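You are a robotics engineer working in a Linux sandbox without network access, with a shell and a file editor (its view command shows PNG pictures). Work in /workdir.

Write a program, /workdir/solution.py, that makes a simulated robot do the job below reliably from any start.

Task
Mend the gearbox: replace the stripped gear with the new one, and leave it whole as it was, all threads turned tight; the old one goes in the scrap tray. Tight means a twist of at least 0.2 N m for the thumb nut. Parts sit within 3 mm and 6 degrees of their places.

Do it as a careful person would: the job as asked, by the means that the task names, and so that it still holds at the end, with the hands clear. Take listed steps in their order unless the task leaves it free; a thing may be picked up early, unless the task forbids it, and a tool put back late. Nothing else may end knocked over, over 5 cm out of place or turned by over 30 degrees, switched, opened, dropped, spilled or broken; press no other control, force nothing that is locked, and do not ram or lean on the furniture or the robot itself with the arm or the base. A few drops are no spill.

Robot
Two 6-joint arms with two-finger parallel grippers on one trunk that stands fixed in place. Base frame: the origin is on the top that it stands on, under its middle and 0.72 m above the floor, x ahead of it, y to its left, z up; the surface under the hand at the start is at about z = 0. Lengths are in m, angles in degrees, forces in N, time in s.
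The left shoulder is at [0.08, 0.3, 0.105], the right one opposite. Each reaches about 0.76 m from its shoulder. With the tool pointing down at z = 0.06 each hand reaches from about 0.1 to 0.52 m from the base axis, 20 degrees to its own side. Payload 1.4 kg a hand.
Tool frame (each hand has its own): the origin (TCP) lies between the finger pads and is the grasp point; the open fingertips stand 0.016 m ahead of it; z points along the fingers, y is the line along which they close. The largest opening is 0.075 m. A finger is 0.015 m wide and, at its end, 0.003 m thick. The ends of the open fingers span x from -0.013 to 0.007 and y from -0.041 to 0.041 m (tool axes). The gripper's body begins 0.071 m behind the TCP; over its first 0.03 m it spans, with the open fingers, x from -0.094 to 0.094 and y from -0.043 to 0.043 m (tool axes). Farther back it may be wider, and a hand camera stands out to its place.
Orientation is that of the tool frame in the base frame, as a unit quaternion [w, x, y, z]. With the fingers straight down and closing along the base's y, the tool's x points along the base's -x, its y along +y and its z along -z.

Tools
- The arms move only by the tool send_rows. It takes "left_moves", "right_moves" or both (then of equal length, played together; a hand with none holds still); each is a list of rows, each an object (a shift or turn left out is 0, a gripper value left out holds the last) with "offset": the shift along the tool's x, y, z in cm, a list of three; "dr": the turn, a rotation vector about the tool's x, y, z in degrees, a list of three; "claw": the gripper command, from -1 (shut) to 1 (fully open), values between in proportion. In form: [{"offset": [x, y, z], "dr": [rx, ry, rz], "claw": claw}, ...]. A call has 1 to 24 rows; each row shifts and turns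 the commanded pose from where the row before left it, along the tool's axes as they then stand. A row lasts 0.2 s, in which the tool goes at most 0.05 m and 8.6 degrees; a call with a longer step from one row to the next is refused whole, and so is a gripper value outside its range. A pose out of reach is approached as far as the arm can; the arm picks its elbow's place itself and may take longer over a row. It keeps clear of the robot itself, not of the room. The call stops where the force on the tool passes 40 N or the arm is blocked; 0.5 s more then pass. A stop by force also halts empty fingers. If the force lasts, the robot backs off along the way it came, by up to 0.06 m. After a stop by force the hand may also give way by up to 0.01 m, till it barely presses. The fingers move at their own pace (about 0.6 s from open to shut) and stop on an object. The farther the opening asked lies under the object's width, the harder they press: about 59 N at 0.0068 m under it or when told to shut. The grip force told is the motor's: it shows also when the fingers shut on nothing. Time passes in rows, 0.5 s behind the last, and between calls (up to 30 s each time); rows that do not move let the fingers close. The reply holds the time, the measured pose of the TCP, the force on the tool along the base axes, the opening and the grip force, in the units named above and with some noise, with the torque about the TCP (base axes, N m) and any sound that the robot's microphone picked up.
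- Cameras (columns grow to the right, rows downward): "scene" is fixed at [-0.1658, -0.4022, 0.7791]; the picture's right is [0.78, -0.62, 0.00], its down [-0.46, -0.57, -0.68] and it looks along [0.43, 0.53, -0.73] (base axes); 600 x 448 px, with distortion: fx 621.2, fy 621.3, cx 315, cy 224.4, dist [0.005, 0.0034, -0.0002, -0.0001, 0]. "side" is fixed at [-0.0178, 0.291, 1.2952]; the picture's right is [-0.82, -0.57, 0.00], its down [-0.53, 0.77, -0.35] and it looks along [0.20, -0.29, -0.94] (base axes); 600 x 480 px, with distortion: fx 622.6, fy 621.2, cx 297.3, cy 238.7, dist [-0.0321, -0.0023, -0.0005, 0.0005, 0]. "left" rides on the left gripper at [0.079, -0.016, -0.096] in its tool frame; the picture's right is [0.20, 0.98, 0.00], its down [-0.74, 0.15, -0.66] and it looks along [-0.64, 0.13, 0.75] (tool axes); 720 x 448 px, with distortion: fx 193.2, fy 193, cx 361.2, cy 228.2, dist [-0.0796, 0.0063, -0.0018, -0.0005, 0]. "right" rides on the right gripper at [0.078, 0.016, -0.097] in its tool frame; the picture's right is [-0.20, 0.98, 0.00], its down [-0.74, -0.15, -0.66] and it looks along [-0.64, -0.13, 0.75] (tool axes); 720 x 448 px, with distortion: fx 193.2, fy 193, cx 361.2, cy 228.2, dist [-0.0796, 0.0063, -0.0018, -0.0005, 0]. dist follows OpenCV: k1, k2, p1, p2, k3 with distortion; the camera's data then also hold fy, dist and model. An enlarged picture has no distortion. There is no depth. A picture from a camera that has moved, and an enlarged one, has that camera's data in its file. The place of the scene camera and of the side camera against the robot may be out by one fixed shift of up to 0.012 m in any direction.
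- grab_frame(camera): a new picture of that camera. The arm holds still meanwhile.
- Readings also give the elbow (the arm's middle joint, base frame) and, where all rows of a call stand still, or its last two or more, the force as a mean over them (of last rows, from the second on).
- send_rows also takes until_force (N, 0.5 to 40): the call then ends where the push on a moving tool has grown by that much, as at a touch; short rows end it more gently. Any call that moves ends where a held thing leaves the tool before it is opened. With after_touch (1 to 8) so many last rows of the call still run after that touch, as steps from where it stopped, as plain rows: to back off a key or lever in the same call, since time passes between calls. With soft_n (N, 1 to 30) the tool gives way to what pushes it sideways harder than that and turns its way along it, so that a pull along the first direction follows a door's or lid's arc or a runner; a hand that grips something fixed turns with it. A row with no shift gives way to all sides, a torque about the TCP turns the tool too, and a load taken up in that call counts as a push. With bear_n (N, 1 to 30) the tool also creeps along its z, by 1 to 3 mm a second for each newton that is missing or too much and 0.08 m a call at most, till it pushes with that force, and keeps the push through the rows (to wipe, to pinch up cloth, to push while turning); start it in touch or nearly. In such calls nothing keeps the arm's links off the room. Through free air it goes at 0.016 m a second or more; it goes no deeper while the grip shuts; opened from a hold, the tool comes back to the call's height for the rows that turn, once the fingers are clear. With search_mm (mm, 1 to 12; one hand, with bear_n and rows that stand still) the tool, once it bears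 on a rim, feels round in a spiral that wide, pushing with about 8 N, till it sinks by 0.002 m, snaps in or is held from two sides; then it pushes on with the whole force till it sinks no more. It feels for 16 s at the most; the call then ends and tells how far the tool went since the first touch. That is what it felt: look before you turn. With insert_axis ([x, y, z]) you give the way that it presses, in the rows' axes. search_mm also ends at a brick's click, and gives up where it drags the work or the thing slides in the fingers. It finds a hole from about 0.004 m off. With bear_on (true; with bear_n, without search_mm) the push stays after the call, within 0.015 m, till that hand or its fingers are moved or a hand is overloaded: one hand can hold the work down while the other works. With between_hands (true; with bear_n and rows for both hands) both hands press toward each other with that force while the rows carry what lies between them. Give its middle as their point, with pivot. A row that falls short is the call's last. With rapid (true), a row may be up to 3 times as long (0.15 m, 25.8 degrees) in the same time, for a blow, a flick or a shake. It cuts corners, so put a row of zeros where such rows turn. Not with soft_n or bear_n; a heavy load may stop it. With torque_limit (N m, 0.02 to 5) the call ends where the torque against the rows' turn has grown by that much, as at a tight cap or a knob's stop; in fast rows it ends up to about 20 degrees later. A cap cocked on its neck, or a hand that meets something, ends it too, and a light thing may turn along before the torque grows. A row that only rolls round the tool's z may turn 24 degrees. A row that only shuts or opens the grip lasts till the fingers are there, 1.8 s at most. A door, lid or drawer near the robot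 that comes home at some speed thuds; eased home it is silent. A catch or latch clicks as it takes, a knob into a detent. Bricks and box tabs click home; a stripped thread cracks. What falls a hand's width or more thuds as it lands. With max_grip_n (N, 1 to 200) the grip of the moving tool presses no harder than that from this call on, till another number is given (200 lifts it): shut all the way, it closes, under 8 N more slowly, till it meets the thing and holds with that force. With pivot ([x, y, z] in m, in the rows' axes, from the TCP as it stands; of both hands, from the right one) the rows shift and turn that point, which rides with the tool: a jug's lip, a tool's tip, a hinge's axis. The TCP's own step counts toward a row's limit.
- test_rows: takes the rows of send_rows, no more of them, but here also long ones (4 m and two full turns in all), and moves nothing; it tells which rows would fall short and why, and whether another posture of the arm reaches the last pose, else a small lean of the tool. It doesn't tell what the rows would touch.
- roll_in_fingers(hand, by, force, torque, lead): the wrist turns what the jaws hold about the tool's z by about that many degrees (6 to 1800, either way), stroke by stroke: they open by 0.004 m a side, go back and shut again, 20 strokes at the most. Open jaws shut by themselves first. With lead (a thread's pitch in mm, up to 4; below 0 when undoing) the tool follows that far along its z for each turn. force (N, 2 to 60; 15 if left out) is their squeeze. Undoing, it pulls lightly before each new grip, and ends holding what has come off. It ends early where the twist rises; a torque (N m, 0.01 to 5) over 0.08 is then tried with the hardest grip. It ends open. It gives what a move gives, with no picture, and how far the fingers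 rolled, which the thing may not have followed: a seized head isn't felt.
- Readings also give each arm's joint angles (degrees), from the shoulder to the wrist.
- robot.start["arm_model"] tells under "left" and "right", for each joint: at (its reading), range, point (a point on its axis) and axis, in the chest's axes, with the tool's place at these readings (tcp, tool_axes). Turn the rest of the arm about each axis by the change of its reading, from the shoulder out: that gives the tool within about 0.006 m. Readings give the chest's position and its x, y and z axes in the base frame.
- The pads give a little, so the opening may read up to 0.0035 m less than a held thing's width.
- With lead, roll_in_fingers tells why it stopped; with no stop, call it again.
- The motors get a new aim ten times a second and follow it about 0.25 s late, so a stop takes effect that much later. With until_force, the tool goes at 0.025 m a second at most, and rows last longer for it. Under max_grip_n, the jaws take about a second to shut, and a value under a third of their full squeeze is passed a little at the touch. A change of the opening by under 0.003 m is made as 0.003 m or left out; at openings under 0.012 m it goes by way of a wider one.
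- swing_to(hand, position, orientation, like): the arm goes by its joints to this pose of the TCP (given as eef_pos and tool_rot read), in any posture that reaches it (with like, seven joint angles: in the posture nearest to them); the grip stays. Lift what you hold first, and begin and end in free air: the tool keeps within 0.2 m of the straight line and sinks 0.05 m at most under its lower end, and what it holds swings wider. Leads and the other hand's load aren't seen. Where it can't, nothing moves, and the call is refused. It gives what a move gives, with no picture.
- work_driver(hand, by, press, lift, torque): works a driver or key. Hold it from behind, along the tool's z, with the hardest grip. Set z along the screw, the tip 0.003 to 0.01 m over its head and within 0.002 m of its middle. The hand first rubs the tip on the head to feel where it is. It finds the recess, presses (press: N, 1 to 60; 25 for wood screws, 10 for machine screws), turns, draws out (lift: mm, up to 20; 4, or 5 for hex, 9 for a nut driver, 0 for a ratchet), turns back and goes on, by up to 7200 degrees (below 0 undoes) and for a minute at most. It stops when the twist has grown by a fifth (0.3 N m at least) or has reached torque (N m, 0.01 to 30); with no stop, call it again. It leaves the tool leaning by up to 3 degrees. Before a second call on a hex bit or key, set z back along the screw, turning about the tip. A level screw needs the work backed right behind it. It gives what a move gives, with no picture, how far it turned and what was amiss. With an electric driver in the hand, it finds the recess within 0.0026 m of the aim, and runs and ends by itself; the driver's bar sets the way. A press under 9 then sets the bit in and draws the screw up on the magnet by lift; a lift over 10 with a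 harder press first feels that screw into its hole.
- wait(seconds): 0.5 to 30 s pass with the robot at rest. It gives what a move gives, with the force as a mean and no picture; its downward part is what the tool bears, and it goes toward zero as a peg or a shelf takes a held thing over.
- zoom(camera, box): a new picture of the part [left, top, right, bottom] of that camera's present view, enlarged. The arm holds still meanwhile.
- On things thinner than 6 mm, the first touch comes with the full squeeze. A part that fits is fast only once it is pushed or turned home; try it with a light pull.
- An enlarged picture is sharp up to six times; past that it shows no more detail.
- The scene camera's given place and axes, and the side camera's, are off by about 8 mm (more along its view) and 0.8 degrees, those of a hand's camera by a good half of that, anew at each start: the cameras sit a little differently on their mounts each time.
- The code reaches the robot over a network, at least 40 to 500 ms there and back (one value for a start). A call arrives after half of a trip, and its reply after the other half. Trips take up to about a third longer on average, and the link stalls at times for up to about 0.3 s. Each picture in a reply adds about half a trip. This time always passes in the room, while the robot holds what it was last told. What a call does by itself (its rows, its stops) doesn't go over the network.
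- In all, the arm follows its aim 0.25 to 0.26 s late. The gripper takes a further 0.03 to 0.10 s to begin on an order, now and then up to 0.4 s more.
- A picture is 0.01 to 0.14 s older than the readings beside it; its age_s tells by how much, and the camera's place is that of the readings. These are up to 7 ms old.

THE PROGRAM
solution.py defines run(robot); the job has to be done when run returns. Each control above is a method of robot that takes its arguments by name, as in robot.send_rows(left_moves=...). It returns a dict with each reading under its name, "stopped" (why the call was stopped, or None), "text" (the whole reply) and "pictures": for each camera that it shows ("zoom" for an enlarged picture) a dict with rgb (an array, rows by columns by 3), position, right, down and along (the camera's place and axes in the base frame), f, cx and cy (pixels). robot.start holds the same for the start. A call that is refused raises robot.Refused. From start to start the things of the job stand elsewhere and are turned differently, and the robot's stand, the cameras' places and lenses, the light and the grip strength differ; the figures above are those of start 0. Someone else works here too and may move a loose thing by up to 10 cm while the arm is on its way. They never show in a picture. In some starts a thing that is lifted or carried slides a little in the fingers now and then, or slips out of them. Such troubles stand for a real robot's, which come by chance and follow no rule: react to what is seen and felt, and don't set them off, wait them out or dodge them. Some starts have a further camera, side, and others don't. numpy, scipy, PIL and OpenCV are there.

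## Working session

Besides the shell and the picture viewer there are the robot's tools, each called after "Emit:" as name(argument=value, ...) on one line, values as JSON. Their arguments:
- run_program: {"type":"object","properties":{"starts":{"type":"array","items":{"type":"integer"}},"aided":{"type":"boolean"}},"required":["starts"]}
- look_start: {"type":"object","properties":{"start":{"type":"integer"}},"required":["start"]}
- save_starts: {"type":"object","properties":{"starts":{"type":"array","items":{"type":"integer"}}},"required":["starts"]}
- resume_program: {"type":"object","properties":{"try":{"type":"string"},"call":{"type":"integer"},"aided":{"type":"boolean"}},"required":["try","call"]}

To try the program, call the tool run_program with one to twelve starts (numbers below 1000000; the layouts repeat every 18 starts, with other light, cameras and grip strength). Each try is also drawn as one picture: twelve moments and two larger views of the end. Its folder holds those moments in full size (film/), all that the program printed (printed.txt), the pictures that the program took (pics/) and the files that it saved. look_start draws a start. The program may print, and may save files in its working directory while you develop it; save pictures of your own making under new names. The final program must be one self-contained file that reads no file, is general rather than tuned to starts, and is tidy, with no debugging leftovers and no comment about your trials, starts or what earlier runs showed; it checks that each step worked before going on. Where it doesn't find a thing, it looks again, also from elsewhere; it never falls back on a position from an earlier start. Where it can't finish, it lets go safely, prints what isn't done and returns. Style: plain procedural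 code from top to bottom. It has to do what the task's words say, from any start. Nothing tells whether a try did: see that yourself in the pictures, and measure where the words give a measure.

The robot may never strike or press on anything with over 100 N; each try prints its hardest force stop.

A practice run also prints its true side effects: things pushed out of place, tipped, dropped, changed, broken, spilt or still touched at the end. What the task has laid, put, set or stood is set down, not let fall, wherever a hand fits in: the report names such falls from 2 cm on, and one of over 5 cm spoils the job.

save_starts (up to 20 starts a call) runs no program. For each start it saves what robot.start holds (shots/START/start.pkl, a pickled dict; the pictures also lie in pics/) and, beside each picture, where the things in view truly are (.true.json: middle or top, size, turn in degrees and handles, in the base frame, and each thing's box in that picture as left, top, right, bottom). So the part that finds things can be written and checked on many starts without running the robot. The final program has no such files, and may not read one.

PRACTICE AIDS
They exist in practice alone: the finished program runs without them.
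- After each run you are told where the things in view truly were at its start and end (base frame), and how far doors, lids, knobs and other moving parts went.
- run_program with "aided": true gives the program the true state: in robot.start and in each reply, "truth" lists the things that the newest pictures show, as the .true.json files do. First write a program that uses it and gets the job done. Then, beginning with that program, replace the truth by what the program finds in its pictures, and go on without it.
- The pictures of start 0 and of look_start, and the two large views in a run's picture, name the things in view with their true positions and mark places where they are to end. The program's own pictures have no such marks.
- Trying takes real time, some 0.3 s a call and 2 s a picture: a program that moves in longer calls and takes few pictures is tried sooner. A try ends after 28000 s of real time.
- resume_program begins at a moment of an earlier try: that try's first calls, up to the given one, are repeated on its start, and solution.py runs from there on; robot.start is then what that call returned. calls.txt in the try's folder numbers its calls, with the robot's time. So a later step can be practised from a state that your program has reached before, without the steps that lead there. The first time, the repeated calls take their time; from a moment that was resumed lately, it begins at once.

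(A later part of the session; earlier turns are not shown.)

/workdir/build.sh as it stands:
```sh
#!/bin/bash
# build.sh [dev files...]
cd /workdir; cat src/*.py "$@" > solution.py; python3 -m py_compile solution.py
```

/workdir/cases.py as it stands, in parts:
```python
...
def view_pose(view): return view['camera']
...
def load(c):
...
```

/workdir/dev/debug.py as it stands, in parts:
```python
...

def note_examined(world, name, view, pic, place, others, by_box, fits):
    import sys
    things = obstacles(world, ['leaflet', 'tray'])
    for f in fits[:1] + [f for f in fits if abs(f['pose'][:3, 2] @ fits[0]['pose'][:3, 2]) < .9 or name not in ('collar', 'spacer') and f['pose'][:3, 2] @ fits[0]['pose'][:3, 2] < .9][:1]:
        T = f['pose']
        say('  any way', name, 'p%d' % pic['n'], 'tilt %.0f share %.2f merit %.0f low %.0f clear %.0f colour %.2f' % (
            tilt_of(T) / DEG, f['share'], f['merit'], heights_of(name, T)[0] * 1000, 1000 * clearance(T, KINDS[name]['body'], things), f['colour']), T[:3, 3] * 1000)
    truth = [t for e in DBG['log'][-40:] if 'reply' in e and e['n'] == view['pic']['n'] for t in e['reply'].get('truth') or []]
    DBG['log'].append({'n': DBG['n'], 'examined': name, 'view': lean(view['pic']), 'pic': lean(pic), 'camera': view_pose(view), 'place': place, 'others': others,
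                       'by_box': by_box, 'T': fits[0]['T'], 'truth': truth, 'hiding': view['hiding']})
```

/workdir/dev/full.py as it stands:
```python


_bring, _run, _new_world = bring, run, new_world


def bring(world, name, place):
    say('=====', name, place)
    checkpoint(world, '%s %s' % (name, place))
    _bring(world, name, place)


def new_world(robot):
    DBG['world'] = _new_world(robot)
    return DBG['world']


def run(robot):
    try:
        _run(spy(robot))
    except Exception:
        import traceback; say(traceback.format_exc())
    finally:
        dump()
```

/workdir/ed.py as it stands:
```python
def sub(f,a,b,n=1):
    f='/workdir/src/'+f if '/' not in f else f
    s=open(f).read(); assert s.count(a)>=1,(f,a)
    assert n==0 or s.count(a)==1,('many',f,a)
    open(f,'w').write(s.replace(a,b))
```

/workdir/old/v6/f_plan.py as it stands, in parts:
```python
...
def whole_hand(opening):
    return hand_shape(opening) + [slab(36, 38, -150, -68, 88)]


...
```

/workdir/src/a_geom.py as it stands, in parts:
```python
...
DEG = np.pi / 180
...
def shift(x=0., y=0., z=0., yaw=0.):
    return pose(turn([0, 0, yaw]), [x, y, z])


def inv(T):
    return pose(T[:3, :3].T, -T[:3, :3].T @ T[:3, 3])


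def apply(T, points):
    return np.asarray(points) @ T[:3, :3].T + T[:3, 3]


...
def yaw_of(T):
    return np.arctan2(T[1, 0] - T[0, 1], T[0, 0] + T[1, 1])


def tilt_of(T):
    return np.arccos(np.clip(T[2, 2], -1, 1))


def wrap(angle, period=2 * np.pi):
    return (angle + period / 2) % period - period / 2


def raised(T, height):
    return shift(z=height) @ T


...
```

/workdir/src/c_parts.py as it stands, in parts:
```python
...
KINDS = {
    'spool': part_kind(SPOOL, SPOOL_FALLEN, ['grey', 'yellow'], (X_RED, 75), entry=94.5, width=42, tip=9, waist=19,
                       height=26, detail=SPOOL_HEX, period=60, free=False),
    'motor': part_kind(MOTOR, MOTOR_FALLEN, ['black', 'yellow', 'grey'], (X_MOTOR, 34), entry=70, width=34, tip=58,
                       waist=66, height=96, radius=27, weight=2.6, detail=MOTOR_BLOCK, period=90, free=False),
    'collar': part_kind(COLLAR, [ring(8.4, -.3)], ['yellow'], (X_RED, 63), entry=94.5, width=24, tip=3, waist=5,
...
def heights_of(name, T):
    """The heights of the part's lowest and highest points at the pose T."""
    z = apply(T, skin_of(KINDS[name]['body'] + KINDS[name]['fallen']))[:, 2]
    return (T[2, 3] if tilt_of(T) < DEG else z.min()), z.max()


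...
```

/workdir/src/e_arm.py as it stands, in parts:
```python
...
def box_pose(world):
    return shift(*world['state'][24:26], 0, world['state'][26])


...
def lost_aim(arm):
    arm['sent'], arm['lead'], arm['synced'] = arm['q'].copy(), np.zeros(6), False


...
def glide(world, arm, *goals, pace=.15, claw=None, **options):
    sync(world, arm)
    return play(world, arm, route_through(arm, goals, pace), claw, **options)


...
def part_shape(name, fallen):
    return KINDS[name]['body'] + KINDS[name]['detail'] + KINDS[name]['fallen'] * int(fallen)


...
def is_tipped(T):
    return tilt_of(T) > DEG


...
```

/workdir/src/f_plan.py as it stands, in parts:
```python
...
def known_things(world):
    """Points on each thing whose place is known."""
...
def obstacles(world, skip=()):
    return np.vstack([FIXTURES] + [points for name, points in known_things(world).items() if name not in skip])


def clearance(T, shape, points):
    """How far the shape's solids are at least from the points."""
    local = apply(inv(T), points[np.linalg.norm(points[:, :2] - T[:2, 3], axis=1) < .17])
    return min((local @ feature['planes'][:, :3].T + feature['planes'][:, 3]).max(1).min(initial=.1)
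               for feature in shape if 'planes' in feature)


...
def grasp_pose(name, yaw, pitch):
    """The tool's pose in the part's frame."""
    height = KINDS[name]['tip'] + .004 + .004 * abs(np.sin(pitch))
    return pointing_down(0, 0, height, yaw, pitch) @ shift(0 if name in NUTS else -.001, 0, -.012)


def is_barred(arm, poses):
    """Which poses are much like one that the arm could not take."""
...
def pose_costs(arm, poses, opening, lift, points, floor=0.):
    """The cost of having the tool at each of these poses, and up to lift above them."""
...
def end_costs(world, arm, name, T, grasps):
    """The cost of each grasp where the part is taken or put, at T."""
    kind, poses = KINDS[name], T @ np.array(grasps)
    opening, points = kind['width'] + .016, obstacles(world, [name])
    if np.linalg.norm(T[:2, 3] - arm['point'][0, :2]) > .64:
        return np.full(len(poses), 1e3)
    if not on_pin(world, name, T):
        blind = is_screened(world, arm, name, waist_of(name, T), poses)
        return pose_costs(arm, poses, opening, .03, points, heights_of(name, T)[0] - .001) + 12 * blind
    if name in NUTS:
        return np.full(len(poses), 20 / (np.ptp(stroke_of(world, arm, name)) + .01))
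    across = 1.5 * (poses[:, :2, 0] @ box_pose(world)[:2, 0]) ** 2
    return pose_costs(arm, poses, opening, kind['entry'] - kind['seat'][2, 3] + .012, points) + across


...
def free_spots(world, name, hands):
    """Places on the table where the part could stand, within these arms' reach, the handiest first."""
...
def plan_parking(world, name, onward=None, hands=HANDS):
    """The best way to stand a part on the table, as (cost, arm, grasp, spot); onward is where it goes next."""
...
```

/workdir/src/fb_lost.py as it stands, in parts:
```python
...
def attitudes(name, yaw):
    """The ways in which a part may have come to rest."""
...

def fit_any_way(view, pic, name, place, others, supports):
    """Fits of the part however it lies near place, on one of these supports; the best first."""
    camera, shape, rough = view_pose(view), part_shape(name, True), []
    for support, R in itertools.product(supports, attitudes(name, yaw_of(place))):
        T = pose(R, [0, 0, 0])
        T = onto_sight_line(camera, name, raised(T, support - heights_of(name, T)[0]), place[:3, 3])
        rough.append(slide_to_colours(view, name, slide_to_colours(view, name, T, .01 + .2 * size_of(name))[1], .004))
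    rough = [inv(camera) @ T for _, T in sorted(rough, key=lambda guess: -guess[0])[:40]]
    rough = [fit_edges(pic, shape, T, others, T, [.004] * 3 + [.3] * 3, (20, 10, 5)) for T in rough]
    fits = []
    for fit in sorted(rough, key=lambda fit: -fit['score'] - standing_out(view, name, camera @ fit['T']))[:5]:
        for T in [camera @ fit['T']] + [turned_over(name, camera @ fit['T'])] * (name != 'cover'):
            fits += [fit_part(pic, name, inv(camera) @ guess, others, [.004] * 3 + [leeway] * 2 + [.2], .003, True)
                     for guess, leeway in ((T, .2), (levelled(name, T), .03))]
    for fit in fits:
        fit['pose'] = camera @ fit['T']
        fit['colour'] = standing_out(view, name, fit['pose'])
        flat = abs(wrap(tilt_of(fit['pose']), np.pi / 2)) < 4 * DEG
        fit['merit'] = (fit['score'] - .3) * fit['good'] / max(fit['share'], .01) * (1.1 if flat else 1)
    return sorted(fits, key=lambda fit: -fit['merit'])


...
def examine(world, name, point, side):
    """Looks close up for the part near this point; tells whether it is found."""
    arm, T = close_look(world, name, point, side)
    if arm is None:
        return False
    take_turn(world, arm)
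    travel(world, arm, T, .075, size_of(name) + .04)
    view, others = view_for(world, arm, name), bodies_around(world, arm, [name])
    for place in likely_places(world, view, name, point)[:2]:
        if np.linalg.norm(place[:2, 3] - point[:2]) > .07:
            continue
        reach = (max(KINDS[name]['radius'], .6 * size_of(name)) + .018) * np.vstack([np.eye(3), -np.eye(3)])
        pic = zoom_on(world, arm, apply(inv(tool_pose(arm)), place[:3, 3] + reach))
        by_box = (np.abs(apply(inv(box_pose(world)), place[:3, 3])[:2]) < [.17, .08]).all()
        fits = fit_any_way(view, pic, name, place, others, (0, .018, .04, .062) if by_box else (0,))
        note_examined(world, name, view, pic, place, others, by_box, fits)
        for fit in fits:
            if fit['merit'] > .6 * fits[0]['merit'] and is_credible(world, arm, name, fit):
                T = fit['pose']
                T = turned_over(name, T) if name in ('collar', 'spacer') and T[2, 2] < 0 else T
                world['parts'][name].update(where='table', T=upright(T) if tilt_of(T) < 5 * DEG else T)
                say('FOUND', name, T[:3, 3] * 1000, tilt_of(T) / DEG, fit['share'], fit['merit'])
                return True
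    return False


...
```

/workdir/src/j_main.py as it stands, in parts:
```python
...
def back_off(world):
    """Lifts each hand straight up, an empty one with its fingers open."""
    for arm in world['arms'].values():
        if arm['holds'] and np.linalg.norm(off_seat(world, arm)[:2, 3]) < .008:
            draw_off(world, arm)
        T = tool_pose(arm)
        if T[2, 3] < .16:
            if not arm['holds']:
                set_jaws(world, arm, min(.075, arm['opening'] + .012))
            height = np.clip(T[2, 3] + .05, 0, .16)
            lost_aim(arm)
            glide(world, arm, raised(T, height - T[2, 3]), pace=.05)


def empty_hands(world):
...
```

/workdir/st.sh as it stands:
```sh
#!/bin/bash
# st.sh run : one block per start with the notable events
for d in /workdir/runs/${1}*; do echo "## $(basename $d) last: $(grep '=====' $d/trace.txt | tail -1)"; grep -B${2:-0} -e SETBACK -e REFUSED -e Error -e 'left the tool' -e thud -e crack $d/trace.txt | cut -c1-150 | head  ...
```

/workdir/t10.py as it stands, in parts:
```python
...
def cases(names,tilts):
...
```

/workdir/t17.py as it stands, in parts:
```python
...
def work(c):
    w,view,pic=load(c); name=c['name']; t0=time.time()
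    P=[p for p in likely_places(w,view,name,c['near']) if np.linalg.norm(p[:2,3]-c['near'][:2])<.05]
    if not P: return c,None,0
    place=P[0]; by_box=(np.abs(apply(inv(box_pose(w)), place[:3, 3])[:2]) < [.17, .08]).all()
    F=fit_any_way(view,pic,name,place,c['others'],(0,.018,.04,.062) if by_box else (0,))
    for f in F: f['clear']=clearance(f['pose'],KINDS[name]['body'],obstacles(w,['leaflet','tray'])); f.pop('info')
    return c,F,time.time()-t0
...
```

View /workdir/v/m.png

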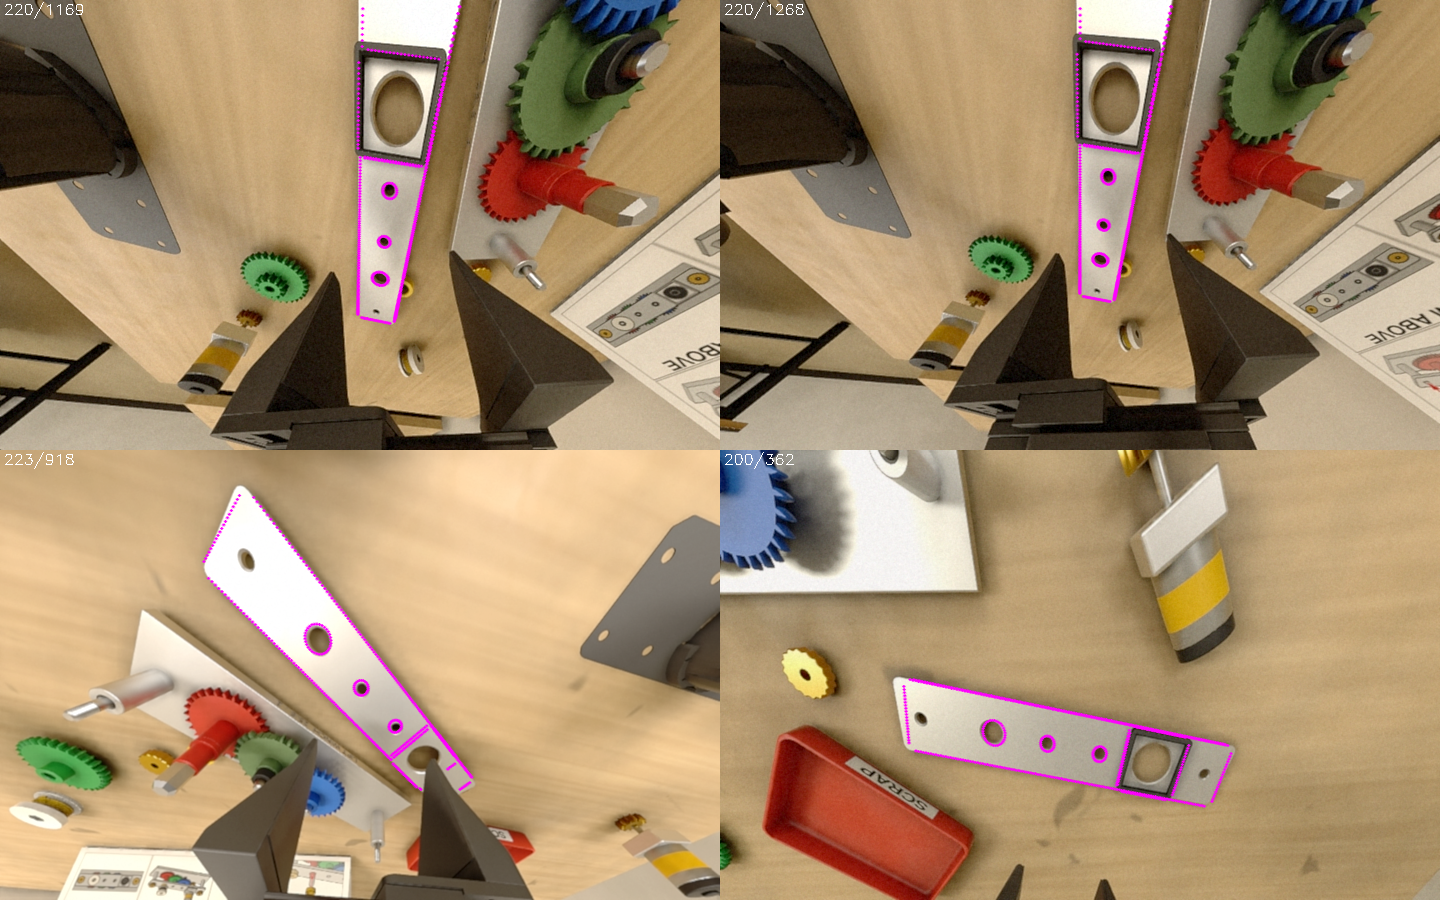

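```bash
cd /workdir && python3 - <<'EOF'
from ed import sub
sub('fb_lost.py',"def fit_any_way(view, pic, name, place, others, supports):\n    \"\"\"Fits of the part however it lies near place, on one of these supports; the best first.\"\"\"\n    camera, shape, rough = view_pose(view), part_shape(name, True), []\n    for support, R in itertools.product(supports, attitudes(name, yaw_of(place))):",
"""def fit_any_way(world, view, pic, name, place, others):
    \"\"\"Fits of the part however it lies near place, on the table or on the gearbox; the best first.\"\"\"
    camera, shape, rough = view_pose(view), part_shape(name, True), []
    by_box = (np.abs(apply(inv(box_pose(world)), place[:3, 3])[:2]) < [.17, .08]).all()
    for support, R in itertools.product((0, .018, .04, .062) if by_box else (0,), attitudes(name, yaw_of(place))):""")
sub('fb_lost.py',"""        flat = abs(wrap(tilt_of(fit['pose']), np.pi / 2)) < 4 * DEG
        fit['merit'] = (fit['score'] - .3) * fit['good'] / max(fit['share'], .01) * (1.1 if flat else 1)
""","""        lean = abs(wrap(tilt_of(fit['pose']), np.pi / 2)) / DEG
        unpropped = lean < 22 and clearance(fit['pose'], KINDS[name]['body'], obstacles(world)) > .007
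        likelihood = 1.1 if lean < 4 else .8 if unpropped else 1
        fit['merit'] = (fit['score'] - .3) * fit['good'] / max(fit['share'], .01) * likelihood
""")
sub('fb_lost.py',"""        by_box = (np.abs(apply(inv(box_pose(world)), place[:3, 3])[:2]) < [.17, .08]).all()
        fits = fit_any_way(view, pic, name, place, others, (0, .018, .04, .062) if by_box else (0,))
        note_examined(world, name, view, pic, place, others, by_box, fits)
""","""        fits = fit_any_way(world, view, pic, name, place, others)
        note_examined(world, name, view, pic, place, others, fits)
""")
sub('/workdir/dev/debug.py',"others, by_box, fits):","others, fits):")
sub('/workdir/dev/debug.py',"'by_box': by_box, ","")
sub('/workdir/t17.py',"F=fit_any_way(view,pic,name,place,c['others'],(0,.018,.04,.062) if by_box else (0,))","F=fit_any_way(w,view,pic,name,place,c['others'])")
sub('f_plan.py',"""        return pose_costs(arm, poses, opening, .03, points, heights_of(name, T)[0] - .001) + 12 * blind
""","""        floor = heights_of(name, T)[0] - (.004 if is_tipped(T) else .001)
        return pose_costs(arm, poses, opening, .03, points, floor) + 12 * blind
""")
EOF
cat > t21.py <<'EOF'
exec(open('/workdir/cases.py').read())
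R=pickle.load(open('/workdir/v/mc.pkl','rb'))
c,F,_=[r for r in R if r[0]['id']=='220/1169'][0]; w=load(c)[0]
w['parts']['cover'].update(where='table',T=F[0]['pose']); T=F[0]['pose']; print(T, box_pose(w))
for h,arm in w['arms'].items():
  for along in (0,.035,-.035,.06,-.06):
    print(h,along,[end_costs(w,arm,'cover',T,[shift(along)@grasp_pose('cover',y,p*DEG) for y in (0,np.pi)]).round().tolist() for p in (0,12,-12,28)])
print(plan_parking(w,'cover')[0], [round(c,1) for c,_ in free_spots(w,'cover',['left'])],[round(c,1) for c,_ in free_spots(w,'cover',['right'])])
P=T@grasp_pose('cover',0,0); print({n:round(1000*clearance(P,whole_hand(.0646),p),1) for n,p in known_things(w).items()})
EOF
python3 t21.py
```

```text
[[ 0.19  0.97 -0.16  0.27]
 [-0.98  0.2   0.   -0.3 ]
 [ 0.03  0.15  0.99  0.  ]
 [ 0.    0.    0.    1.  ]] [[ 0.36  0.93  0.    0.33]
 [-0.93  0.36  0.   -0.18]
 [ 0.    0.    1.    0.  ]
 [ 0.    0.    0.    1.  ]]
left 0 [[2106.0, 2337.0], [3072.0, 2361.0], [2161.0, 1324.0], [3041.0, 3405.0]]
left 0.035 [[2119.0, 2343.0], [2082.0, 2365.0], [2166.0, 2327.0], [2056.0, 2409.0]]
left -0.035 [[3093.0, 3333.0], [3059.0, 3358.0], [3161.0, 2313.0], [1011.0, 3403.0]]
left 0.06 [[2127.0, 2347.0], [2088.0, 2369.0], [2174.0, 2331.0], [2061.0, 2411.0]]
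left -0.06 [[3091.0, 2342.0], [3048.0, 3342.0], [3161.0, 1297.0], [1003.0, 3390.0]]
right 0 [[1.0, 1.0], [1001.0, 1.0], [1.0, 1.0], [1001.0, 1004.0]]
right 0.035 [[1.0, 1.0], [1.0, 1.0], [1.0, 1.0], [1.0, 38.0]]
right -0.035 [[1001.0, 1001.0], [1001.0, 1001.0], [1001.0, 1001.0], [1001.0, 1001.0]]
right 0.06 [[6.0, 6.0], [6.0, 8.0], [6.0, 6.0], [6.0, 64.0]]
right -0.06 [[1001.0, 1001.0], [1001.0, 1001.0], [1001.0, 1001.0], [1006.0, 1001.0]]
3.4121903498675494 [np.float64(5.4), np.float64(5.4), np.float64(5.5), np.float64(5.6), np.float64(5.8), np.float64(6.1), np.float64(6.2), np.float64(6.6)] [np.float64(1.4), np.float64(2.5), np.float64(2.6), np.float64(2.8), np.float64(2.9), np.float64(3.1), np.float64(3.4), np.float64(3.7)]
{'gearbox': np.float64(20.2), 'motor': np.float64(100.0), 'collar': np.float64(35.7), 'nut by the motor': np.float64(100.0), 'cover': np.float64(8.3), 'spacer': np.float64(57.8), 'blue gear': np.float64(55.6), 'stripped gear': np.float64(55.3), 'new gear': np.float64(67.5), 'tray': np.float64(100.0), 'leaflet': np.float64(100.0)}
```

```bash
cd /workdir && python3 - <<'EOF'
from ed import sub
sub('j_main.py',"""            height = np.clip(T[2, 3] + .05, 0, .16)
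            lost_aim(arm)
            glide(world, arm, raised(T, height - T[2, 3]), pace=.05)
""","""            lost_aim(arm)
            goal = raised(T, min(.05, .16 - T[2, 3]))
            glide(world, arm, shift(.04 * is_barred(arm, goal[None])[0]) @ goal, pace=.05)
""")
EOF
export OMP_NUM_THREADS=1 OPENBLAS_NUM_THREADS=1; (python3 plansim.py 0 1 2 3 4 5 6 7 8 > v/ps1.txt 2>&1 &  python3 plansim.py 9 10 11 12 13 14 15 16 17 > v/ps2.txt 2>&1; wait); cut -c1-260 v/ps1.txt v/ps2.txt | head -40
```

```text
0 spoo R6/0 | moto L10/-6 | coll R6/0 | mot L8/0(243) | spo R8/0(243) | cove R13/12 | spac R7/0 | blue L8/0 | stri R7/0 | new  R4/0 34s
1 spoo L4/0 | moto L6/0 | coll L4/0 | mot L7/0(252) | spo L10/0(252) | cove L7/0 | spac L5/0 | blue L7/0 | stri L15/0 | new  L4/0 27s
2 spoo R4/0 | moto L6/0 | coll R5/0 | mot L8/0(260) | spo R7/0(252) | cove L7/0 | spac L5/0 | blue L6/0 | stri L4/0 | new  R4/0 21s
3 spoo R4/0 | moto L9/0 | coll R4/0 | mot L7/0(243) | spo R7/0(252) | cove R6/0 | spac R5/0 | blue R7/0 | stri L4/0 | new  R3/0 22s
4 spoo R5/0 | moto R8/0 | coll R8/0 | mot R8/0(243) | spo R8/0(243) | cove R7/0 | spac R5/0 | blue R6/0 | stri R12/-20 | new  R3/0 29s
5 spoo R4/0 | moto L8/0 | coll R4/0 | mot L17/0(80) | spo R15/0(96) | cove R10/0 | spac R6/0 | blue L8/0 | stri L3/0 | new  R3/0 22s
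6 spoo R4/0 | moto L8/0 | coll R5/0 | mot L7/0(252) | spo R8/0(252) | cove R7/0 | spac R5/0 | blue L6/0 | stri L4/0 | new  R3/0 24s
7 spoo R4/0 | moto L8/0 | coll R5/0 | mot L8/0(243) | spo R8/0(252) | cove L7/0 | spac R5/0 | blue R6/0 | stri L3/0 | new  R3/0 20s
8 spoo R5/0 | moto L11/-6 | coll R5/0 | mot L19/0(71) | spo R8/0(243) | cove L6/0 | spac L6/0 | blue L7/0 | stri L4/0 | new  L8/0 26s
9 spoo R4/0 | moto R9/-6 | coll R5/0 | mot L7/0(243) | spo R9/0(252) | cove R7/0 | spac R6/0 | blue R7/0 | stri L5/0 | new  R4/0 26s
10 spoo R5/0 | moto L7/0 | coll R5/0 | mot L7/0(252) | spo R8/0(252) | cove R9/0 | spac R5/0 | blue L6/0 | stri L3/0 | new  R3/0 26s
11 spoo R5/0 | moto L10/0 | coll R5/0 | mot L14/0(99) | spo R7/0(243) | cove L8/0 | spac L6/0 | blue L6/0 | stri L4/0 | new  R4/0 21s
12 spoo R5/0 | moto R10/-6 | coll R7/0 | mot L7/0(243) | spo R8/0(243) | cove R7/0 | spac R6/0 | blue R7/0 | stri L11/-20 | new  R3/0 29s
13 spoo R5/0 | moto L8/0 | coll R4/0 | mot L15/0(96) | spo R7/0(243) | cove L7/0 | spac R5/0 | blue L7/0 | stri L3/0 | new  R3/0 22s
14 spoo R4/0 | moto R10/-6 | coll R5/0 | mot R13/0(120) | spo R7/0(243) | cove R8/0 | spac R6/0 | blue R6/0 | stri R215/-20 | via:stri R14/0 | new  R3/0 30s
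15 spoo L4/0 | moto L5/0 | coll L4/0 | mot L7/0(260) | spo L9/0(243) | cove L7/0 | spac L5/0 | blue L6/0 | stri L3/0 | new  L4/0 24s
16 spoo L5/0 | moto L7/0 | coll L5/0 | mot L7/0(252) | spo R8/0(243) | cove L7/0 | spac L6/0 | blue R7/0 | stri L3/0 | new  R5/0 23s
17 spoo L4/0 | moto L6/0 | coll L4/0 | mot L8/0(243) | spo L7/0(252) | cove L8/0 | spac L5/0 | blue L7/0 | stri L3/0 | new  L4/0 14s
```

```bash
cd /workdir && rm -rf runs/03[01]_* && ./build.sh dev/debug.py dev/full.py
```

```text
(no output)
```

Emit:
run_program(starts=[230,231,232,233,234,235,236,237], aided=true)

```text
start 230: the program ran to its end; ended at 1636 s after 1113 calls; force stops 0; side effects: none; picture: runs/043_start230/film.png
truly, at the start (base frame, m): gearbox base middle [0.375, -0.167, 0.038], turned -104.0 degrees; output gear middle [0.36, -0.226, 0.054], turned -104.0 degrees; spacer middle [0.381, -0.143, 0.019], turned -104.0 degrees; gear middle [0.233, -0.08, 0.016], turned 77.0 degrees; blue gear middle [0.381, -0.143, 0.04], turned -104.0 degrees; pillar middle [0.402, -0.059, 0.035], turned -104.0 degrees; pillar middle [0.347, -0.276, 0.035], turned -104.0 degrees; gearbox cover middle [0.375, -0.167, 0.063], turned -104.0 degrees; shaft collar middle [0.36, -0.226, 0.068], turned -104.0 degrees; thumb nut middle [0.402, -0.059, 0.07], turned -104.0 degrees; thumb nut middle [0.347, -0.276, 0.07], turned -104.0 degrees; winch motor middle [0.391, -0.102, 0.082], turned -104.0 degrees; spool middle [0.36, -0.226, 0.088], turned -104.0 degrees; stripped gear middle [0.37, -0.184, 0.03], turned -104.0 degrees; scrap tray top [0.324, 0.26, 0.004], turned -87.0 degrees; scrap tray middle [0.324, 0.26, 0.015], turned -87.0 degrees
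truly, at the end (base frame, m): gearbox base middle [0.357, -0.156, 0.038], turned -118.0 degrees; output gear middle [0.329, -0.21, 0.054], turned -112.0 degrees; spacer middle [0.369, -0.135, 0.019], turned -117.0 degrees; gear middle [0.35, -0.172, 0.03], turned -44.0 degrees; blue gear middle [0.369, -0.135, 0.04], turned -117.0 degrees; spacer middle [0.349, -0.172, 0.05], turned -116.0 degrees; pillar middle [0.41, -0.057, 0.035], turned -117.0 degrees; pillar middle [0.306, -0.255, 0.035], turned -118.0 degrees; gearbox cover middle [0.357, -0.157, 0.063], turned -118.0 degrees; shaft collar middle [0.329, -0.21, 0.068], turned -117.0 degrees; thumb nut middle [0.409, -0.057, 0.07], turned -122.0 degrees; thumb nut middle [0.306, -0.256, 0.07], turned -94.0 degrees; winch motor middle [0.389, -0.098, 0.082], turned -119.0 degrees; spool middle [0.329, -0.21, 0.088], turned -112.0 degrees; stripped gear middle [0.323, 0.261, 0.02], turned 93.0 degrees; scrap tray top [0.324, 0.26, 0.004], turned -87.0 degrees
The gearbox is mended, and the stripped gear lies in the scrap tray.

start 231: the program ran to its end; ended at 1583 s after 954 calls; force stops 0; side effects: none; picture: runs/043_start231/film.png
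truly, at the start (base frame, m): gearbox base middle [0.303, 0.208, 0.038], turned -50.0 degrees; output gear middle [0.342, 0.162, 0.054], turned -50.0 degrees; gear middle [0.297, -0.03, 0.016], turned 21.0 degrees; blue gear middle [0.287, 0.227, 0.04], turned -50.0 degrees; pillar middle [0.23, 0.293, 0.035], turned -50.0 degrees; pillar middle [0.375, 0.123, 0.035], turned -50.0 degrees; gearbox cover middle [0.303, 0.208, 0.063], turned -50.0 degrees; thumb nut middle [0.23, 0.293, 0.07], turned -50.0 degrees; thumb nut middle [0.375, 0.123, 0.07], turned -50.0 degrees; winch motor middle [0.259, 0.259, 0.082], turned -50.0 degrees; spool middle [0.342, 0.162, 0.088], turned -50.0 degrees; stripped gear middle [0.314, 0.195, 0.03], turned -50.0 degrees; scrap tray top [0.274, 0.56, 0.004], turned -87.0 degrees; leaflet middle [0.556, 0.152, 0.133], turned -94.0 degrees; scrap tray middle [0.274, 0.56, 0.015], turned -87.0 degrees
truly, at the end (base frame, m): gearbox base middle [0.301, 0.205, 0.038], turned -48.0 degrees; output gear middle [0.341, 0.161, 0.054], turned -46.0 degrees; spacer middle [0.284, 0.223, 0.019], turned -49.0 degrees; gear middle [0.313, 0.192, 0.03], turned 35.0 degrees; blue gear middle [0.284, 0.223, 0.04], turned -47.0 degrees; spacer middle [0.313, 0.192, 0.05], turned -48.0 degrees; pillar middle [0.226, 0.288, 0.035], turned -48.0 degrees; pillar middle [0.375, 0.122, 0.035], turned -48.0 degrees; gearbox cover middle [0.301, 0.205, 0.063], turned -48.0 degrees; thumb nut middle [0.225, 0.288, 0.07], turned -175.0 degrees; thumb nut middle [0.376, 0.122, 0.07], turned 65.0 degrees; winch motor middle [0.256, 0.255, 0.082], turned -49.0 degrees; spool middle [0.341, 0.161, 0.088], turned -46.0 degrees; stripped gear middle [0.272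, 0.56, 0.02], turned 41.0 degrees; scrap tray top [0.274, 0.56, 0.004], turned -87.0 degrees; scrap tray middle [0.274, 0.56, 0.015], turned -87.0 degrees
The gearbox is mended, and the stripped gear lies in the scrap tray.

start 232: the program ran to its end; ended at 2096 s after 1142 calls; force stops 0; side effects: none; picture: runs/043_start232/film.png
truly, at the start (base frame, m): gearbox base middle [0.259, 0.069, 0.038], turned -55.0 degrees; output gear middle [0.294, 0.02, 0.054], turned -55.0 degrees; gear middle [0.378, -0.297, 0.016], turned -47.0 degrees; blue gear middle [0.245, 0.089, 0.04], turned -55.0 degrees; pillar middle [0.195, 0.161, 0.035], turned -55.0 degrees; pillar middle [0.324, -0.023, 0.035], turned -55.0 degrees; gearbox cover middle [0.259, 0.069, 0.063], turned -55.0 degrees; thumb nut middle [0.195, 0.161, 0.07], turned -55.0 degrees; thumb nut middle [0.324, -0.023, 0.07], turned -55.0 degrees; winch motor middle [0.221, 0.124, 0.082], turned -55.0 degrees; spool middle [0.294, 0.02, 0.088], turned -55.0 degrees; stripped gear middle [0.27, 0.054, 0.03], turned -55.0 degrees; scrap tray top [0.324, 0.36, 0.004], turned -87.0 degrees; scrap tray middle [0.324, 0.36, 0.015], turned -87.0 degrees; leaflet middle [0.548, 0.081, 0.133], turned -93.0 degrees
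truly, at the end (base frame, m): gearbox base middle [0.267, 0.074, 0.038], turned -59.0 degrees; output gear middle [0.298, 0.023, 0.054], turned -54.0 degrees; gear middle [0.276, 0.059, 0.03], turned -105.0 degrees; blue gear middle [0.254, 0.095, 0.04], turned -59.0 degrees; pillar middle [0.208, 0.17, 0.035], turned -59.0 degrees; pillar middle [0.325, -0.021, 0.035], turned -59.0 degrees; gearbox cover middle [0.267, 0.074, 0.063], turned -59.0 degrees; thumb nut middle [0.208, 0.17, 0.07], turned 151.0 degrees; thumb nut middle [0.325, -0.021, 0.07], turned 94.0 degrees; winch motor middle [0.232, 0.132, 0.082], turned -59.0 degrees; spool middle [0.298, 0.023, 0.088], turned -54.0 degrees; stripped gear middle [0.324, 0.365, 0.02], turned 143.0 degrees; scrap tray top [0.324, 0.36, 0.004], turned -87.0 degrees; scrap tray middle [0.324, 0.36, 0.015], turned -87.0 degrees
The gearbox is mended, and the stripped gear lies in the scrap tray.

start 233: the program ran to its end; ended at 1604 s after 1037 calls; force stops 0; side effects: none; picture: runs/043_start233/film.png
truly, at the start (base frame, m): gearbox base middle [0.313, 0.288, 0.038], turned -128.0 degrees; output gear middle [0.276, 0.24, 0.054], turned -128.0 degrees; gear middle [0.253, -0.063, 0.016], turned -104.0 degrees; blue gear middle [0.328, 0.307, 0.04], turned -128.0 degrees; pillar middle [0.381, 0.376, 0.035], turned -128.0 degrees; pillar middle [0.244, 0.199, 0.035], turned -128.0 degrees; gearbox cover middle [0.313, 0.288, 0.063], turned -128.0 degrees; thumb nut middle [0.381, 0.376, 0.07], turned -128.0 degrees; thumb nut middle [0.244, 0.199, 0.07], turned -128.0 degrees; winch motor middle [0.354, 0.341, 0.082], turned -128.0 degrees; spool middle [0.276, 0.24, 0.088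], turned -128.0 degrees; stripped gear middle [0.302, 0.273, 0.03], turned -128.0 degrees; scrap tray top [0.274, 0.51, 0.004], turned -87.0 degrees; leaflet middle [0.559, 0.081, 0.133], turned -93.0 degrees; scrap tray middle [0.274, 0.51, 0.015], turned -87.0 degrees
truly, at the end (base frame, m): gearbox base middle [0.311, 0.289, 0.038], turned -129.0 degrees; output gear middle [0.273, 0.242, 0.054], turned -125.0 degrees; spacer middle [0.326, 0.308, 0.019], turned -129.0 degrees; gear middle [0.3, 0.275, 0.03], turned 126.0 degrees; blue gear middle [0.326, 0.309, 0.04], turned -129.0 degrees; pillar middle [0.381, 0.377, 0.035], turned -129.0 degrees; pillar middle [0.241, 0.202, 0.035], turned -129.0 degrees; gearbox cover middle [0.31, 0.289, 0.063], turned -129.0 degrees; thumb nut middle [0.381, 0.377, 0.07], turned -143.0 degrees; thumb nut middle [0.241, 0.202, 0.07], turned -135.0 degrees; winch motor middle [0.353, 0.341, 0.082], turned -129.0 degrees; spool middle [0.273, 0.242, 0.088], turned -125.0 degrees; stripped gear middle [0.276, 0.508, 0.02], turned 90.0 degrees; scrap tray top [0.274, 0.51, 0.004], turned -87.0 degrees; scrap tray middle [0.274, 0.51, 0.015], turned -87.0 degrees
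The gearbox is mended, and the stripped gear lies in the scrap tray.

start 234: the program ran to its end; ended at 1641 s after 1012 calls; force stops 0; side effects: none; picture: runs/043_start234/film.png
truly, at the start (base frame, m): gearbox base middle [0.399, -0.011, 0.038], turned -88.0 degrees; output gear middle [0.401, -0.071, 0.054], turned -88.0 degrees; gear middle [0.239, -0.177, 0.016], turned -100.0 degrees; blue gear middle [0.398, 0.014, 0.04], turned -88.0 degrees; pillar middle [0.395, 0.101, 0.035], turned -88.0 degrees; pillar middle [0.402, -0.123, 0.035], turned -88.0 degrees; gearbox cover middle [0.399, -0.011, 0.063], turned -88.0 degrees; shaft collar middle [0.401, -0.071, 0.068], turned -88.0 degrees; thumb nut middle [0.395, 0.101, 0.07], turned -88.0 degrees; thumb nut middle [0.402, -0.123, 0.07], turned -88.0 degrees; winch motor middle [0.396, 0.056, 0.082], turned -88.0 degrees; spool middle [0.401, -0.071, 0.088], turned -88.0 degrees; stripped gear middle [0.399, -0.029, 0.03], turned -88.0 degrees; scrap tray top [0.239, 0.153, 0.004], turned 137.0 degrees; scrap tray middle [0.239, 0.153, 0.015], turned 137.0 degrees; leaflet middle [0.587, -0.15, 0.133], turned -95.0 degrees
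truly, at the end (base frame, m): gearbox base middle [0.401, -0.01, 0.038], turned -89.0 degrees; output gear middle [0.402, -0.07, 0.054], turned -86.0 degrees; gear middle [0.401, -0.027, 0.03], turned 141.0 degrees; blue gear middle [0.4, 0.015, 0.04], turned -89.0 degrees; pillar middle [0.397, 0.102, 0.035], turned -89.0 degrees; pillar middle [0.403, -0.122, 0.035], turned -89.0 degrees; gearbox cover middle [0.4, -0.01, 0.063], turned -89.0 degrees; shaft collar middle [0.402, -0.07, 0.068], turned -87.0 degrees; thumb nut middle [0.398, 0.102, 0.07], turned -109.0 degrees; thumb nut middle [0.403, -0.122, 0.07], turned 145.0 degrees; winch motor middle [0.399, 0.057, 0.082], turned -89.0 degrees; spool middle [0.402, -0.07, 0.088], turned -85.0 degrees; stripped gear middle [0.238, 0.154, 0.02], turned 78.0 degrees; scrap tray top [0.239, 0.153, 0.004], turned 137.0 degrees; scrap tray middle [0.239, 0.153, 0.015], turned 137.0 degrees
The gearbox is mended, and the stripped gear lies in the scrap tray.

start 235: the program ran to its end; ended at 1974 s after 1163 calls; force stops 0; side effects: none; picture: runs/043_start235/film.png
truly, at the start (base frame, m): gearbox base middle [0.235, 0.218, 0.038], turned -129.0 degrees; output gear middle [0.197, 0.171, 0.054], turned -129.0 degrees; spacer middle [0.25, 0.238, 0.019], turned -129.0 degrees; gear middle [0.325, -0.007, 0.016], turned -3.0 degrees; blue gear middle [0.25, 0.238, 0.04], turned -129.0 degrees; pillar middle [0.305, 0.306, 0.035], turned -129.0 degrees; pillar middle [0.165, 0.131, 0.035], turned -129.0 degrees; gearbox cover middle [0.235, 0.218, 0.063], turned -129.0 degrees; shaft collar middle [0.197, 0.171, 0.068], turned -129.0 degrees; thumb nut middle [0.305, 0.306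, 0.07], turned -129.0 degrees; thumb nut middle [0.165, 0.131, 0.07], turned -129.0 degrees; winch motor middle [0.277, 0.271, 0.082], turned -129.0 degrees; spool middle [0.197, 0.171, 0.088], turned -129.0 degrees; stripped gear middle [0.224, 0.204, 0.03], turned -129.0 degrees; scrap tray top [0.274, 0.51, 0.004], turned -87.0 degrees; leaflet middle [0.52, 0.267, 0.133], turned -84.0 degrees
truly, at the end (base frame, m): gearbox base middle [0.235, 0.22, 0.038], turned -129.0 degrees; output gear middle [0.197, 0.173, 0.054], turned -127.0 degrees; spacer middle [0.25, 0.239, 0.019], turned -129.0 degrees; gear middle [0.224, 0.206, 0.03], turned -78.0 degrees; blue gear middle [0.25, 0.239, 0.04], turned -130.0 degrees; spacer middle [0.224, 0.206, 0.05], turned 5.0 degrees; pillar middle [0.305, 0.307, 0.035], turned -129.0 degrees; pillar middle [0.164, 0.133, 0.035], turned -129.0 degrees; gearbox cover middle [0.235, 0.22, 0.063], turned -129.0 degrees; shaft collar middle [0.197, 0.174, 0.068], turned -128.0 degrees; thumb nut middle [0.305, 0.307, 0.07], turned -122.0 degrees; thumb nut middle [0.164, 0.133, 0.07], turned -16.0 degrees; winch motor middle [0.277, 0.272, 0.082], turned -129.0 degrees; spool middle [0.197, 0.173, 0.088], turned -127.0 degrees; stripped gear middle [0.273, 0.512, 0.02], turned 40.0 degrees; scrap tray top [0.274, 0.51, 0.004], turned -87.0 degrees
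The gearbox is mended, and the stripped gear lies in the scrap tray.

start 236: the program ran to its end; ended at 1701 s after 952 calls; force stops 0; side effects: none; picture: runs/043_start236/film.png
truly, at the start (base frame, m): gearbox base middle [0.183, 0.05, 0.038], turned -92.0 degrees; output gear middle [0.181, -0.01, 0.054], turned -92.0 degrees; gear middle [0.385, -0.149, 0.016], turned -153.0 degrees; blue gear middle [0.184, 0.075, 0.04], turned -92.0 degrees; pillar middle [0.188, 0.162, 0.035], turned -92.0 degrees; pillar middle [0.179, -0.061, 0.035], turned -92.0 degrees; gearbox cover middle [0.183, 0.05, 0.063], turned -92.0 degrees; thumb nut middle [0.188, 0.162, 0.07], turned -92.0 degrees; thumb nut middle [0.179, -0.062, 0.07], turned -92.0 degrees; winch motor middle [0.186, 0.117, 0.082], turned -92.0 degrees; spool middle [0.181, -0.01, 0.088], turned -92.0 degrees; stripped gear middle [0.182, 0.033, 0.03], turned -92.0 degrees; scrap tray top [0.379, 0.045, 0.004], turned -138.0 degrees; scrap tray middle [0.379, 0.045, 0.015], turned -138.0 degrees; leaflet middle [0.6, -0.103, 0.133], turned -95.0 degrees
truly, at the end (base frame, m): gearbox base middle [0.194, 0.049, 0.038], turned -94.0 degrees; output gear middle [0.19, -0.011, 0.054], turned -93.0 degrees; spacer middle [0.196, 0.074, 0.019], turned -94.0 degrees; gear middle [0.193, 0.031, 0.03], turned 112.0 degrees; blue gear middle [0.195, 0.073, 0.04], turned -94.0 degrees; spacer middle [0.193, 0.031, 0.05], turned -93.0 degrees; pillar middle [0.202, 0.16, 0.035], turned -94.0 degrees; pillar middle [0.186, -0.063, 0.035], turned -94.0 degrees; gearbox cover middle [0.194, 0.048, 0.063], turned -94.0 degrees; shaft collar middle [0.189, -0.011, 0.068],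 turned -93.0 degrees; thumb nut middle [0.202, 0.161, 0.07], turned 99.0 degrees; thumb nut middle [0.186, -0.063, 0.07], turned -164.0 degrees; winch motor middle [0.199, 0.115, 0.082], turned -94.0 degrees; spool middle [0.19, -0.011, 0.088], turned -94.0 degrees; stripped gear middle [0.38, 0.046, 0.02], turned 93.0 degrees; scrap tray top [0.379, 0.045, 0.004], turned -138.0 degrees
The gearbox is mended, and the stripped gear lies in the scrap tray.

start 237: the program ran to its end; ended at 1590 s after 970 calls; force stops 0; side effects: none; picture: runs/043_start237/film.png
truly, at the start (base frame, m): gearbox base middle [0.248, -0.05, 0.038], turned -108.0 degrees; output gear middle [0.229, -0.108, 0.054], turned -108.0 degrees; gear middle [0.331, -0.246, 0.016], turned 177.0 degrees; blue gear middle [0.256, -0.027, 0.04], turned -108.0 degrees; pillar middle [0.284, 0.056, 0.035], turned -108.0 degrees; pillar middle [0.213, -0.157, 0.035], turned -108.0 degrees; gearbox cover middle [0.248, -0.05, 0.063], turned -108.0 degrees; thumb nut middle [0.284, 0.056, 0.07], turned -108.0 degrees; thumb nut middle [0.213, -0.157, 0.07], turned -108.0 degrees; winch motor middle [0.27, 0.013, 0.082], turned -108.0 degrees; spool middle [0.229, -0.108, 0.088], turned -108.0 degrees; stripped gear middle [0.243, -0.067, 0.03], turned -108.0 degrees; scrap tray top [0.324, 0.26, 0.004], turned -87.0 degrees; scrap tray middle [0.324, 0.26, 0.015], turned -87.0 degrees; leaflet middle [0.574, -0.05, 0.133], turned -86.0 degrees
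truly, at the end (base frame, m): gearbox base middle [0.246, -0.05, 0.038], turned -109.0 degrees; output gear middle [0.226, -0.107, 0.054], turned -109.0 degrees; gear middle [0.24, -0.066, 0.03], turned 70.0 degrees; blue gear middle [0.254, -0.026, 0.04], turned -109.0 degrees; spacer middle [0.24, -0.067, 0.05], turned -105.0 degrees; pillar middle [0.209, -0.155, 0.035], turned -109.0 degrees; gearbox cover middle [0.246, -0.05, 0.063], turned -109.0 degrees; thumb nut middle [0.283, 0.056, 0.07], turned 96.0 degrees; thumb nut middle [0.209, -0.156, 0.07], turned -105.0 degrees; winch motor middle [0.268, 0.013, 0.082], turned -109.0 degrees; spool middle [0.226, -0.107, 0.088], turned -109.0 degrees; stripped gear middle [0.321, 0.263, 0.02], turned 119.0 degrees; scrap tray top [0.324, 0.26, 0.004], turned -87.0 degrees; scrap tray middle [0.324, 0.26, 0.015], turned -87.0 degrees
The gearbox is mended, and the stripped gear lies in the scrap tray.
```

```bash
cd /workdir && cp -r src old/v8 && ./st.sh 043 0 10 | cut -c1-140; cat jumps.py | head -30
```

```text
## 043_start230 last: [1067 1564s] ===== spool box
[840 1219s] SETBACK the nut by the motor is not tight
## 043_start231 last: [910 1512s] ===== spool box
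## 043_start232 last: [1097 2015s] ===== spool box
[904 1680s] SETBACK the nut by the spool is not tight
## 043_start233 last: [963 1486s] ===== spool box
[973 1505s] SETBACK the spool is not where it was
## 043_start234 last: [968 1572s] ===== spool box
## 043_start235 last: [1122 1904s] ===== spool box
[587 1026s] SETBACK the spacer is not where it was
## 043_start236 last: [903 1605s] ===== spool box
## 043_start237 last: [923 1508s] ===== spool box
"""jumps.py run [names] : true moves of things between sightings (aided runs)"""
import sys,glob,pickle,numpy as np
names=sys.argv[2:] or ['gearbox base','scrap tray','leaflet']
for d in sorted(glob.glob('/workdir/runs/%s*'%sys.argv[1])):
    try: log=pickle.load(open(d+'/log.pkl','rb'))
    except Exception: continue
    print('##',d[-11:]); last={}; 
    for e in log:
        if 'reply' not in e or e['call'] not in ('zoom','grab_frame'): continue
        for t in e['reply'].get('truth') or []:
            if t['name'] not in names: continue
            p=np.array(t.get('centre',t.get('top')))*1000; k=t['name']+('' if 'centre' in t else 'top')
            if k=='scrap traytop': continue
            if k in last:
                n,p0,y0,t0=last[k][:4]
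                if np.linalg.norm(p-p0)>7 or abs((t['yaw']-y0+180)%360-180)>4 and k in('gearbox base','leaflet') or abs(t.get('tilt',0)-t0)>3:
                    print('  %s %d->%d: %s %d => %s %d tilt %d'%(k,n,e['n'],p0.round().astype(int),y0,p.round().astype(int),t['yaw'],t.get('tilt',0))); last[k]=[e['n'],p,t['yaw'],t.get('tilt',0)]
                last[k][0]=e['n']
            else: last[k]=[e['n'],p,t['yaw'],t.get('tilt',0)]
```

```bash
cd /workdir && python3 jumps.py 043; grep -e turned -e regrip -e SETBACK -e 'send_rows' runs/043_start230/trace.txt | awk -F'[][ ]' '$2>775 && $2<900' | sed -e 's/\(\.[0-9][0-9]\)[0-9]\{3,\}/\1/g' -e 's/np.float64//' | cut -c1-150; echo; grep -e turned -e regrip -e SETBACK -e 'send_rows' runs/043_start232/trace.txt | awk -F'[][ ]' '$2>875 && $2<945' | sed -e 's/\(\.[0-9][0-9]\)[0-9]\{3,\}/\1/g' -e 's/np.float64//' | cut -c1-150
```

```text
## 43_start230
  gearbox base 836->838: [ 375 -167   38] -104 => [ 371 -165   38] -109 tilt 0
  gearbox base 855->860: [ 371 -165   38] -109 => [ 358 -155   38] -117 tilt 0
## 43_start231
## 43_start232
  gearbox base 1032->1038: [259  69  38] -55 => [263  70  44] -56 tilt 3
  gearbox base 1043->1052: [263  70  44] -56 => [267  74  38] -58 tilt 0
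## 43_start233
## 43_start234
## 43_start235
## 43_start236
  gearbox base 824->826: [183  50  38] -92 => [191  50  38] -92 tilt 0
## 43_start237
[778 1149s] turned 124.0 0.38 0.07 False []
[782 1152s] regrip [ 0.68 -1.46  2.25  0.02  0.04  0.19]
[786 1161s] turned 124.0 0.83 0.08 False []
[790 1164s] regrip [ 1.12 -1.63  1.15  0.05 -0.1   0.08]
[794 1172s] turned 124.0 0.64 0.1 False []
[798 1175s] regrip [ 1.58 -1.58  1.72 -0.13 -0.13  0.28]
[802 1183s] turned 96.98 0.40 0.05 False []
[803 1185s] turned 14.0 0.52 0.08 False [(0.0)]
[807 1188s] regrip [ 0.93 -1.05  2.37 -0.17  0.    0.24]
[810 1192s] turned 14.0 0.93 0.12 False [(0.03)]
[811 1193s] turned 14.0 0.50 0.1 False [(0.02)]
[812 1194s] turned 14.0 0.09 0.05 False [(-0.03)]
[813 1196s] turned 14.0 0.26 0.1 False [(0.02)]
[814 1197s] turned 14.0 0.24 0.08 False [(0.0)]
[815 1198s] turned 14.0 0.35 0.07 False [(-0.00)]
[816 1199s] turned 14.0 0.51 0.07 False [(-0.00)]
[817 1201s] turned 14.0 0.74 0.11 False [(0.03)]
[821 1204s] regrip [ 1.26 -1.16  2.42 -0.03  0.09  0.27]
[824 1208s] turned 14.0 1.11 0.19 False [(0.11)]
[825 1209s] turned 3.0 1.42 0.16 False [(0.08)]
[827 1210s] turned 3.0 1.52 0.2 False [(0.12)]
[829 1212s] turned 3.0 1.44 0.19 False [(0.11)]
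[831 1213s] turned 3.0 1.61 0.2 False [(0.12)]
[833 1215s] turned 3.0 2.08 0.29 False [(0.20)]
[835 1216s] turned 3.0 2.04 0.32 False [(0.24)]
[837 1218s] turned 3.0 1.77 0.31 False [(0.22)]
[839 1219s] turned 3.0 2.18 0.3 False [(0.21)]
[840 1219s] SETBACK the nut by the motor is not tight
[855 1233s] regrip [ 0.55  2.46 -3.09 -0.14  0.38 -0.2 ]
[858 1238s] turned 14.0 2.34 0.43 False [(0.36)]
[859 1239s] turned 3.0 2.95 0.43 False [(0.36)]
[895 1294s] regrip [-0.41  0.08  1.11 -0.04 -0.47  0.33]
[899 1306s] turned 252.0 -0.02 0.09 False []

[876 1633s] turned 14.0 -0.42 0.09 False [(0.01)]
[877 1634s] turned 14.0 0.68 0.06 False [(-0.01)]
[878 1636s] turned 14.0 0.28 0.08 False [(0.00)]
[879 1638s] turned 14.0 0.53 0.1 False [(0.03)]
[880 1639s] turned 14.0 0.88 0.1 False [(0.03)]
[884 1644s] regrip [-1.73 -2.03  0.72  0.19 -0.04 -0.29]
[887 1650s] turned 14.0 0.04 0.06 False [(-0.01)]
[888 1651s] turned 14.0 -0.25 0.04 False [(-0.03)]
[889 1653s] turned 14.0 -0.34 0.11 False [(0.03)]
[890 1654s] turned 14.0 0.46 0.19 False [(0.12)]
[891 1655s] turned 3.0 0.68 0.16 False [(0.09)]
[893 1658s] turned 3.0 0.75 0.21 False [(0.13)]
[895 1660s] turned 3.0 1.20 0.23 False [(0.16)]
[897 1665s] turned 3.0 1.01 0.22 False [(0.15)]
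[899 1670s] turned 3.0 1.46 0.37 False [(0.3)]
[901 1675s] turned 3.0 2.44 0.41 False [(0.33)]
[903 1680s] turned 3.0 2.73 0.38 False [(0.31)]
[904 1680s] SETBACK the nut by the spool is not tight
[919 1702s] regrip [ 0.44  0.9   1.55 -0.11  0.13  0.04]
[922 1708s] turned 14.0 3.41 0.75 False [(0.67)]
[923 1709s] turned 3.0 3.96 0.65 False [(0.58)]
```

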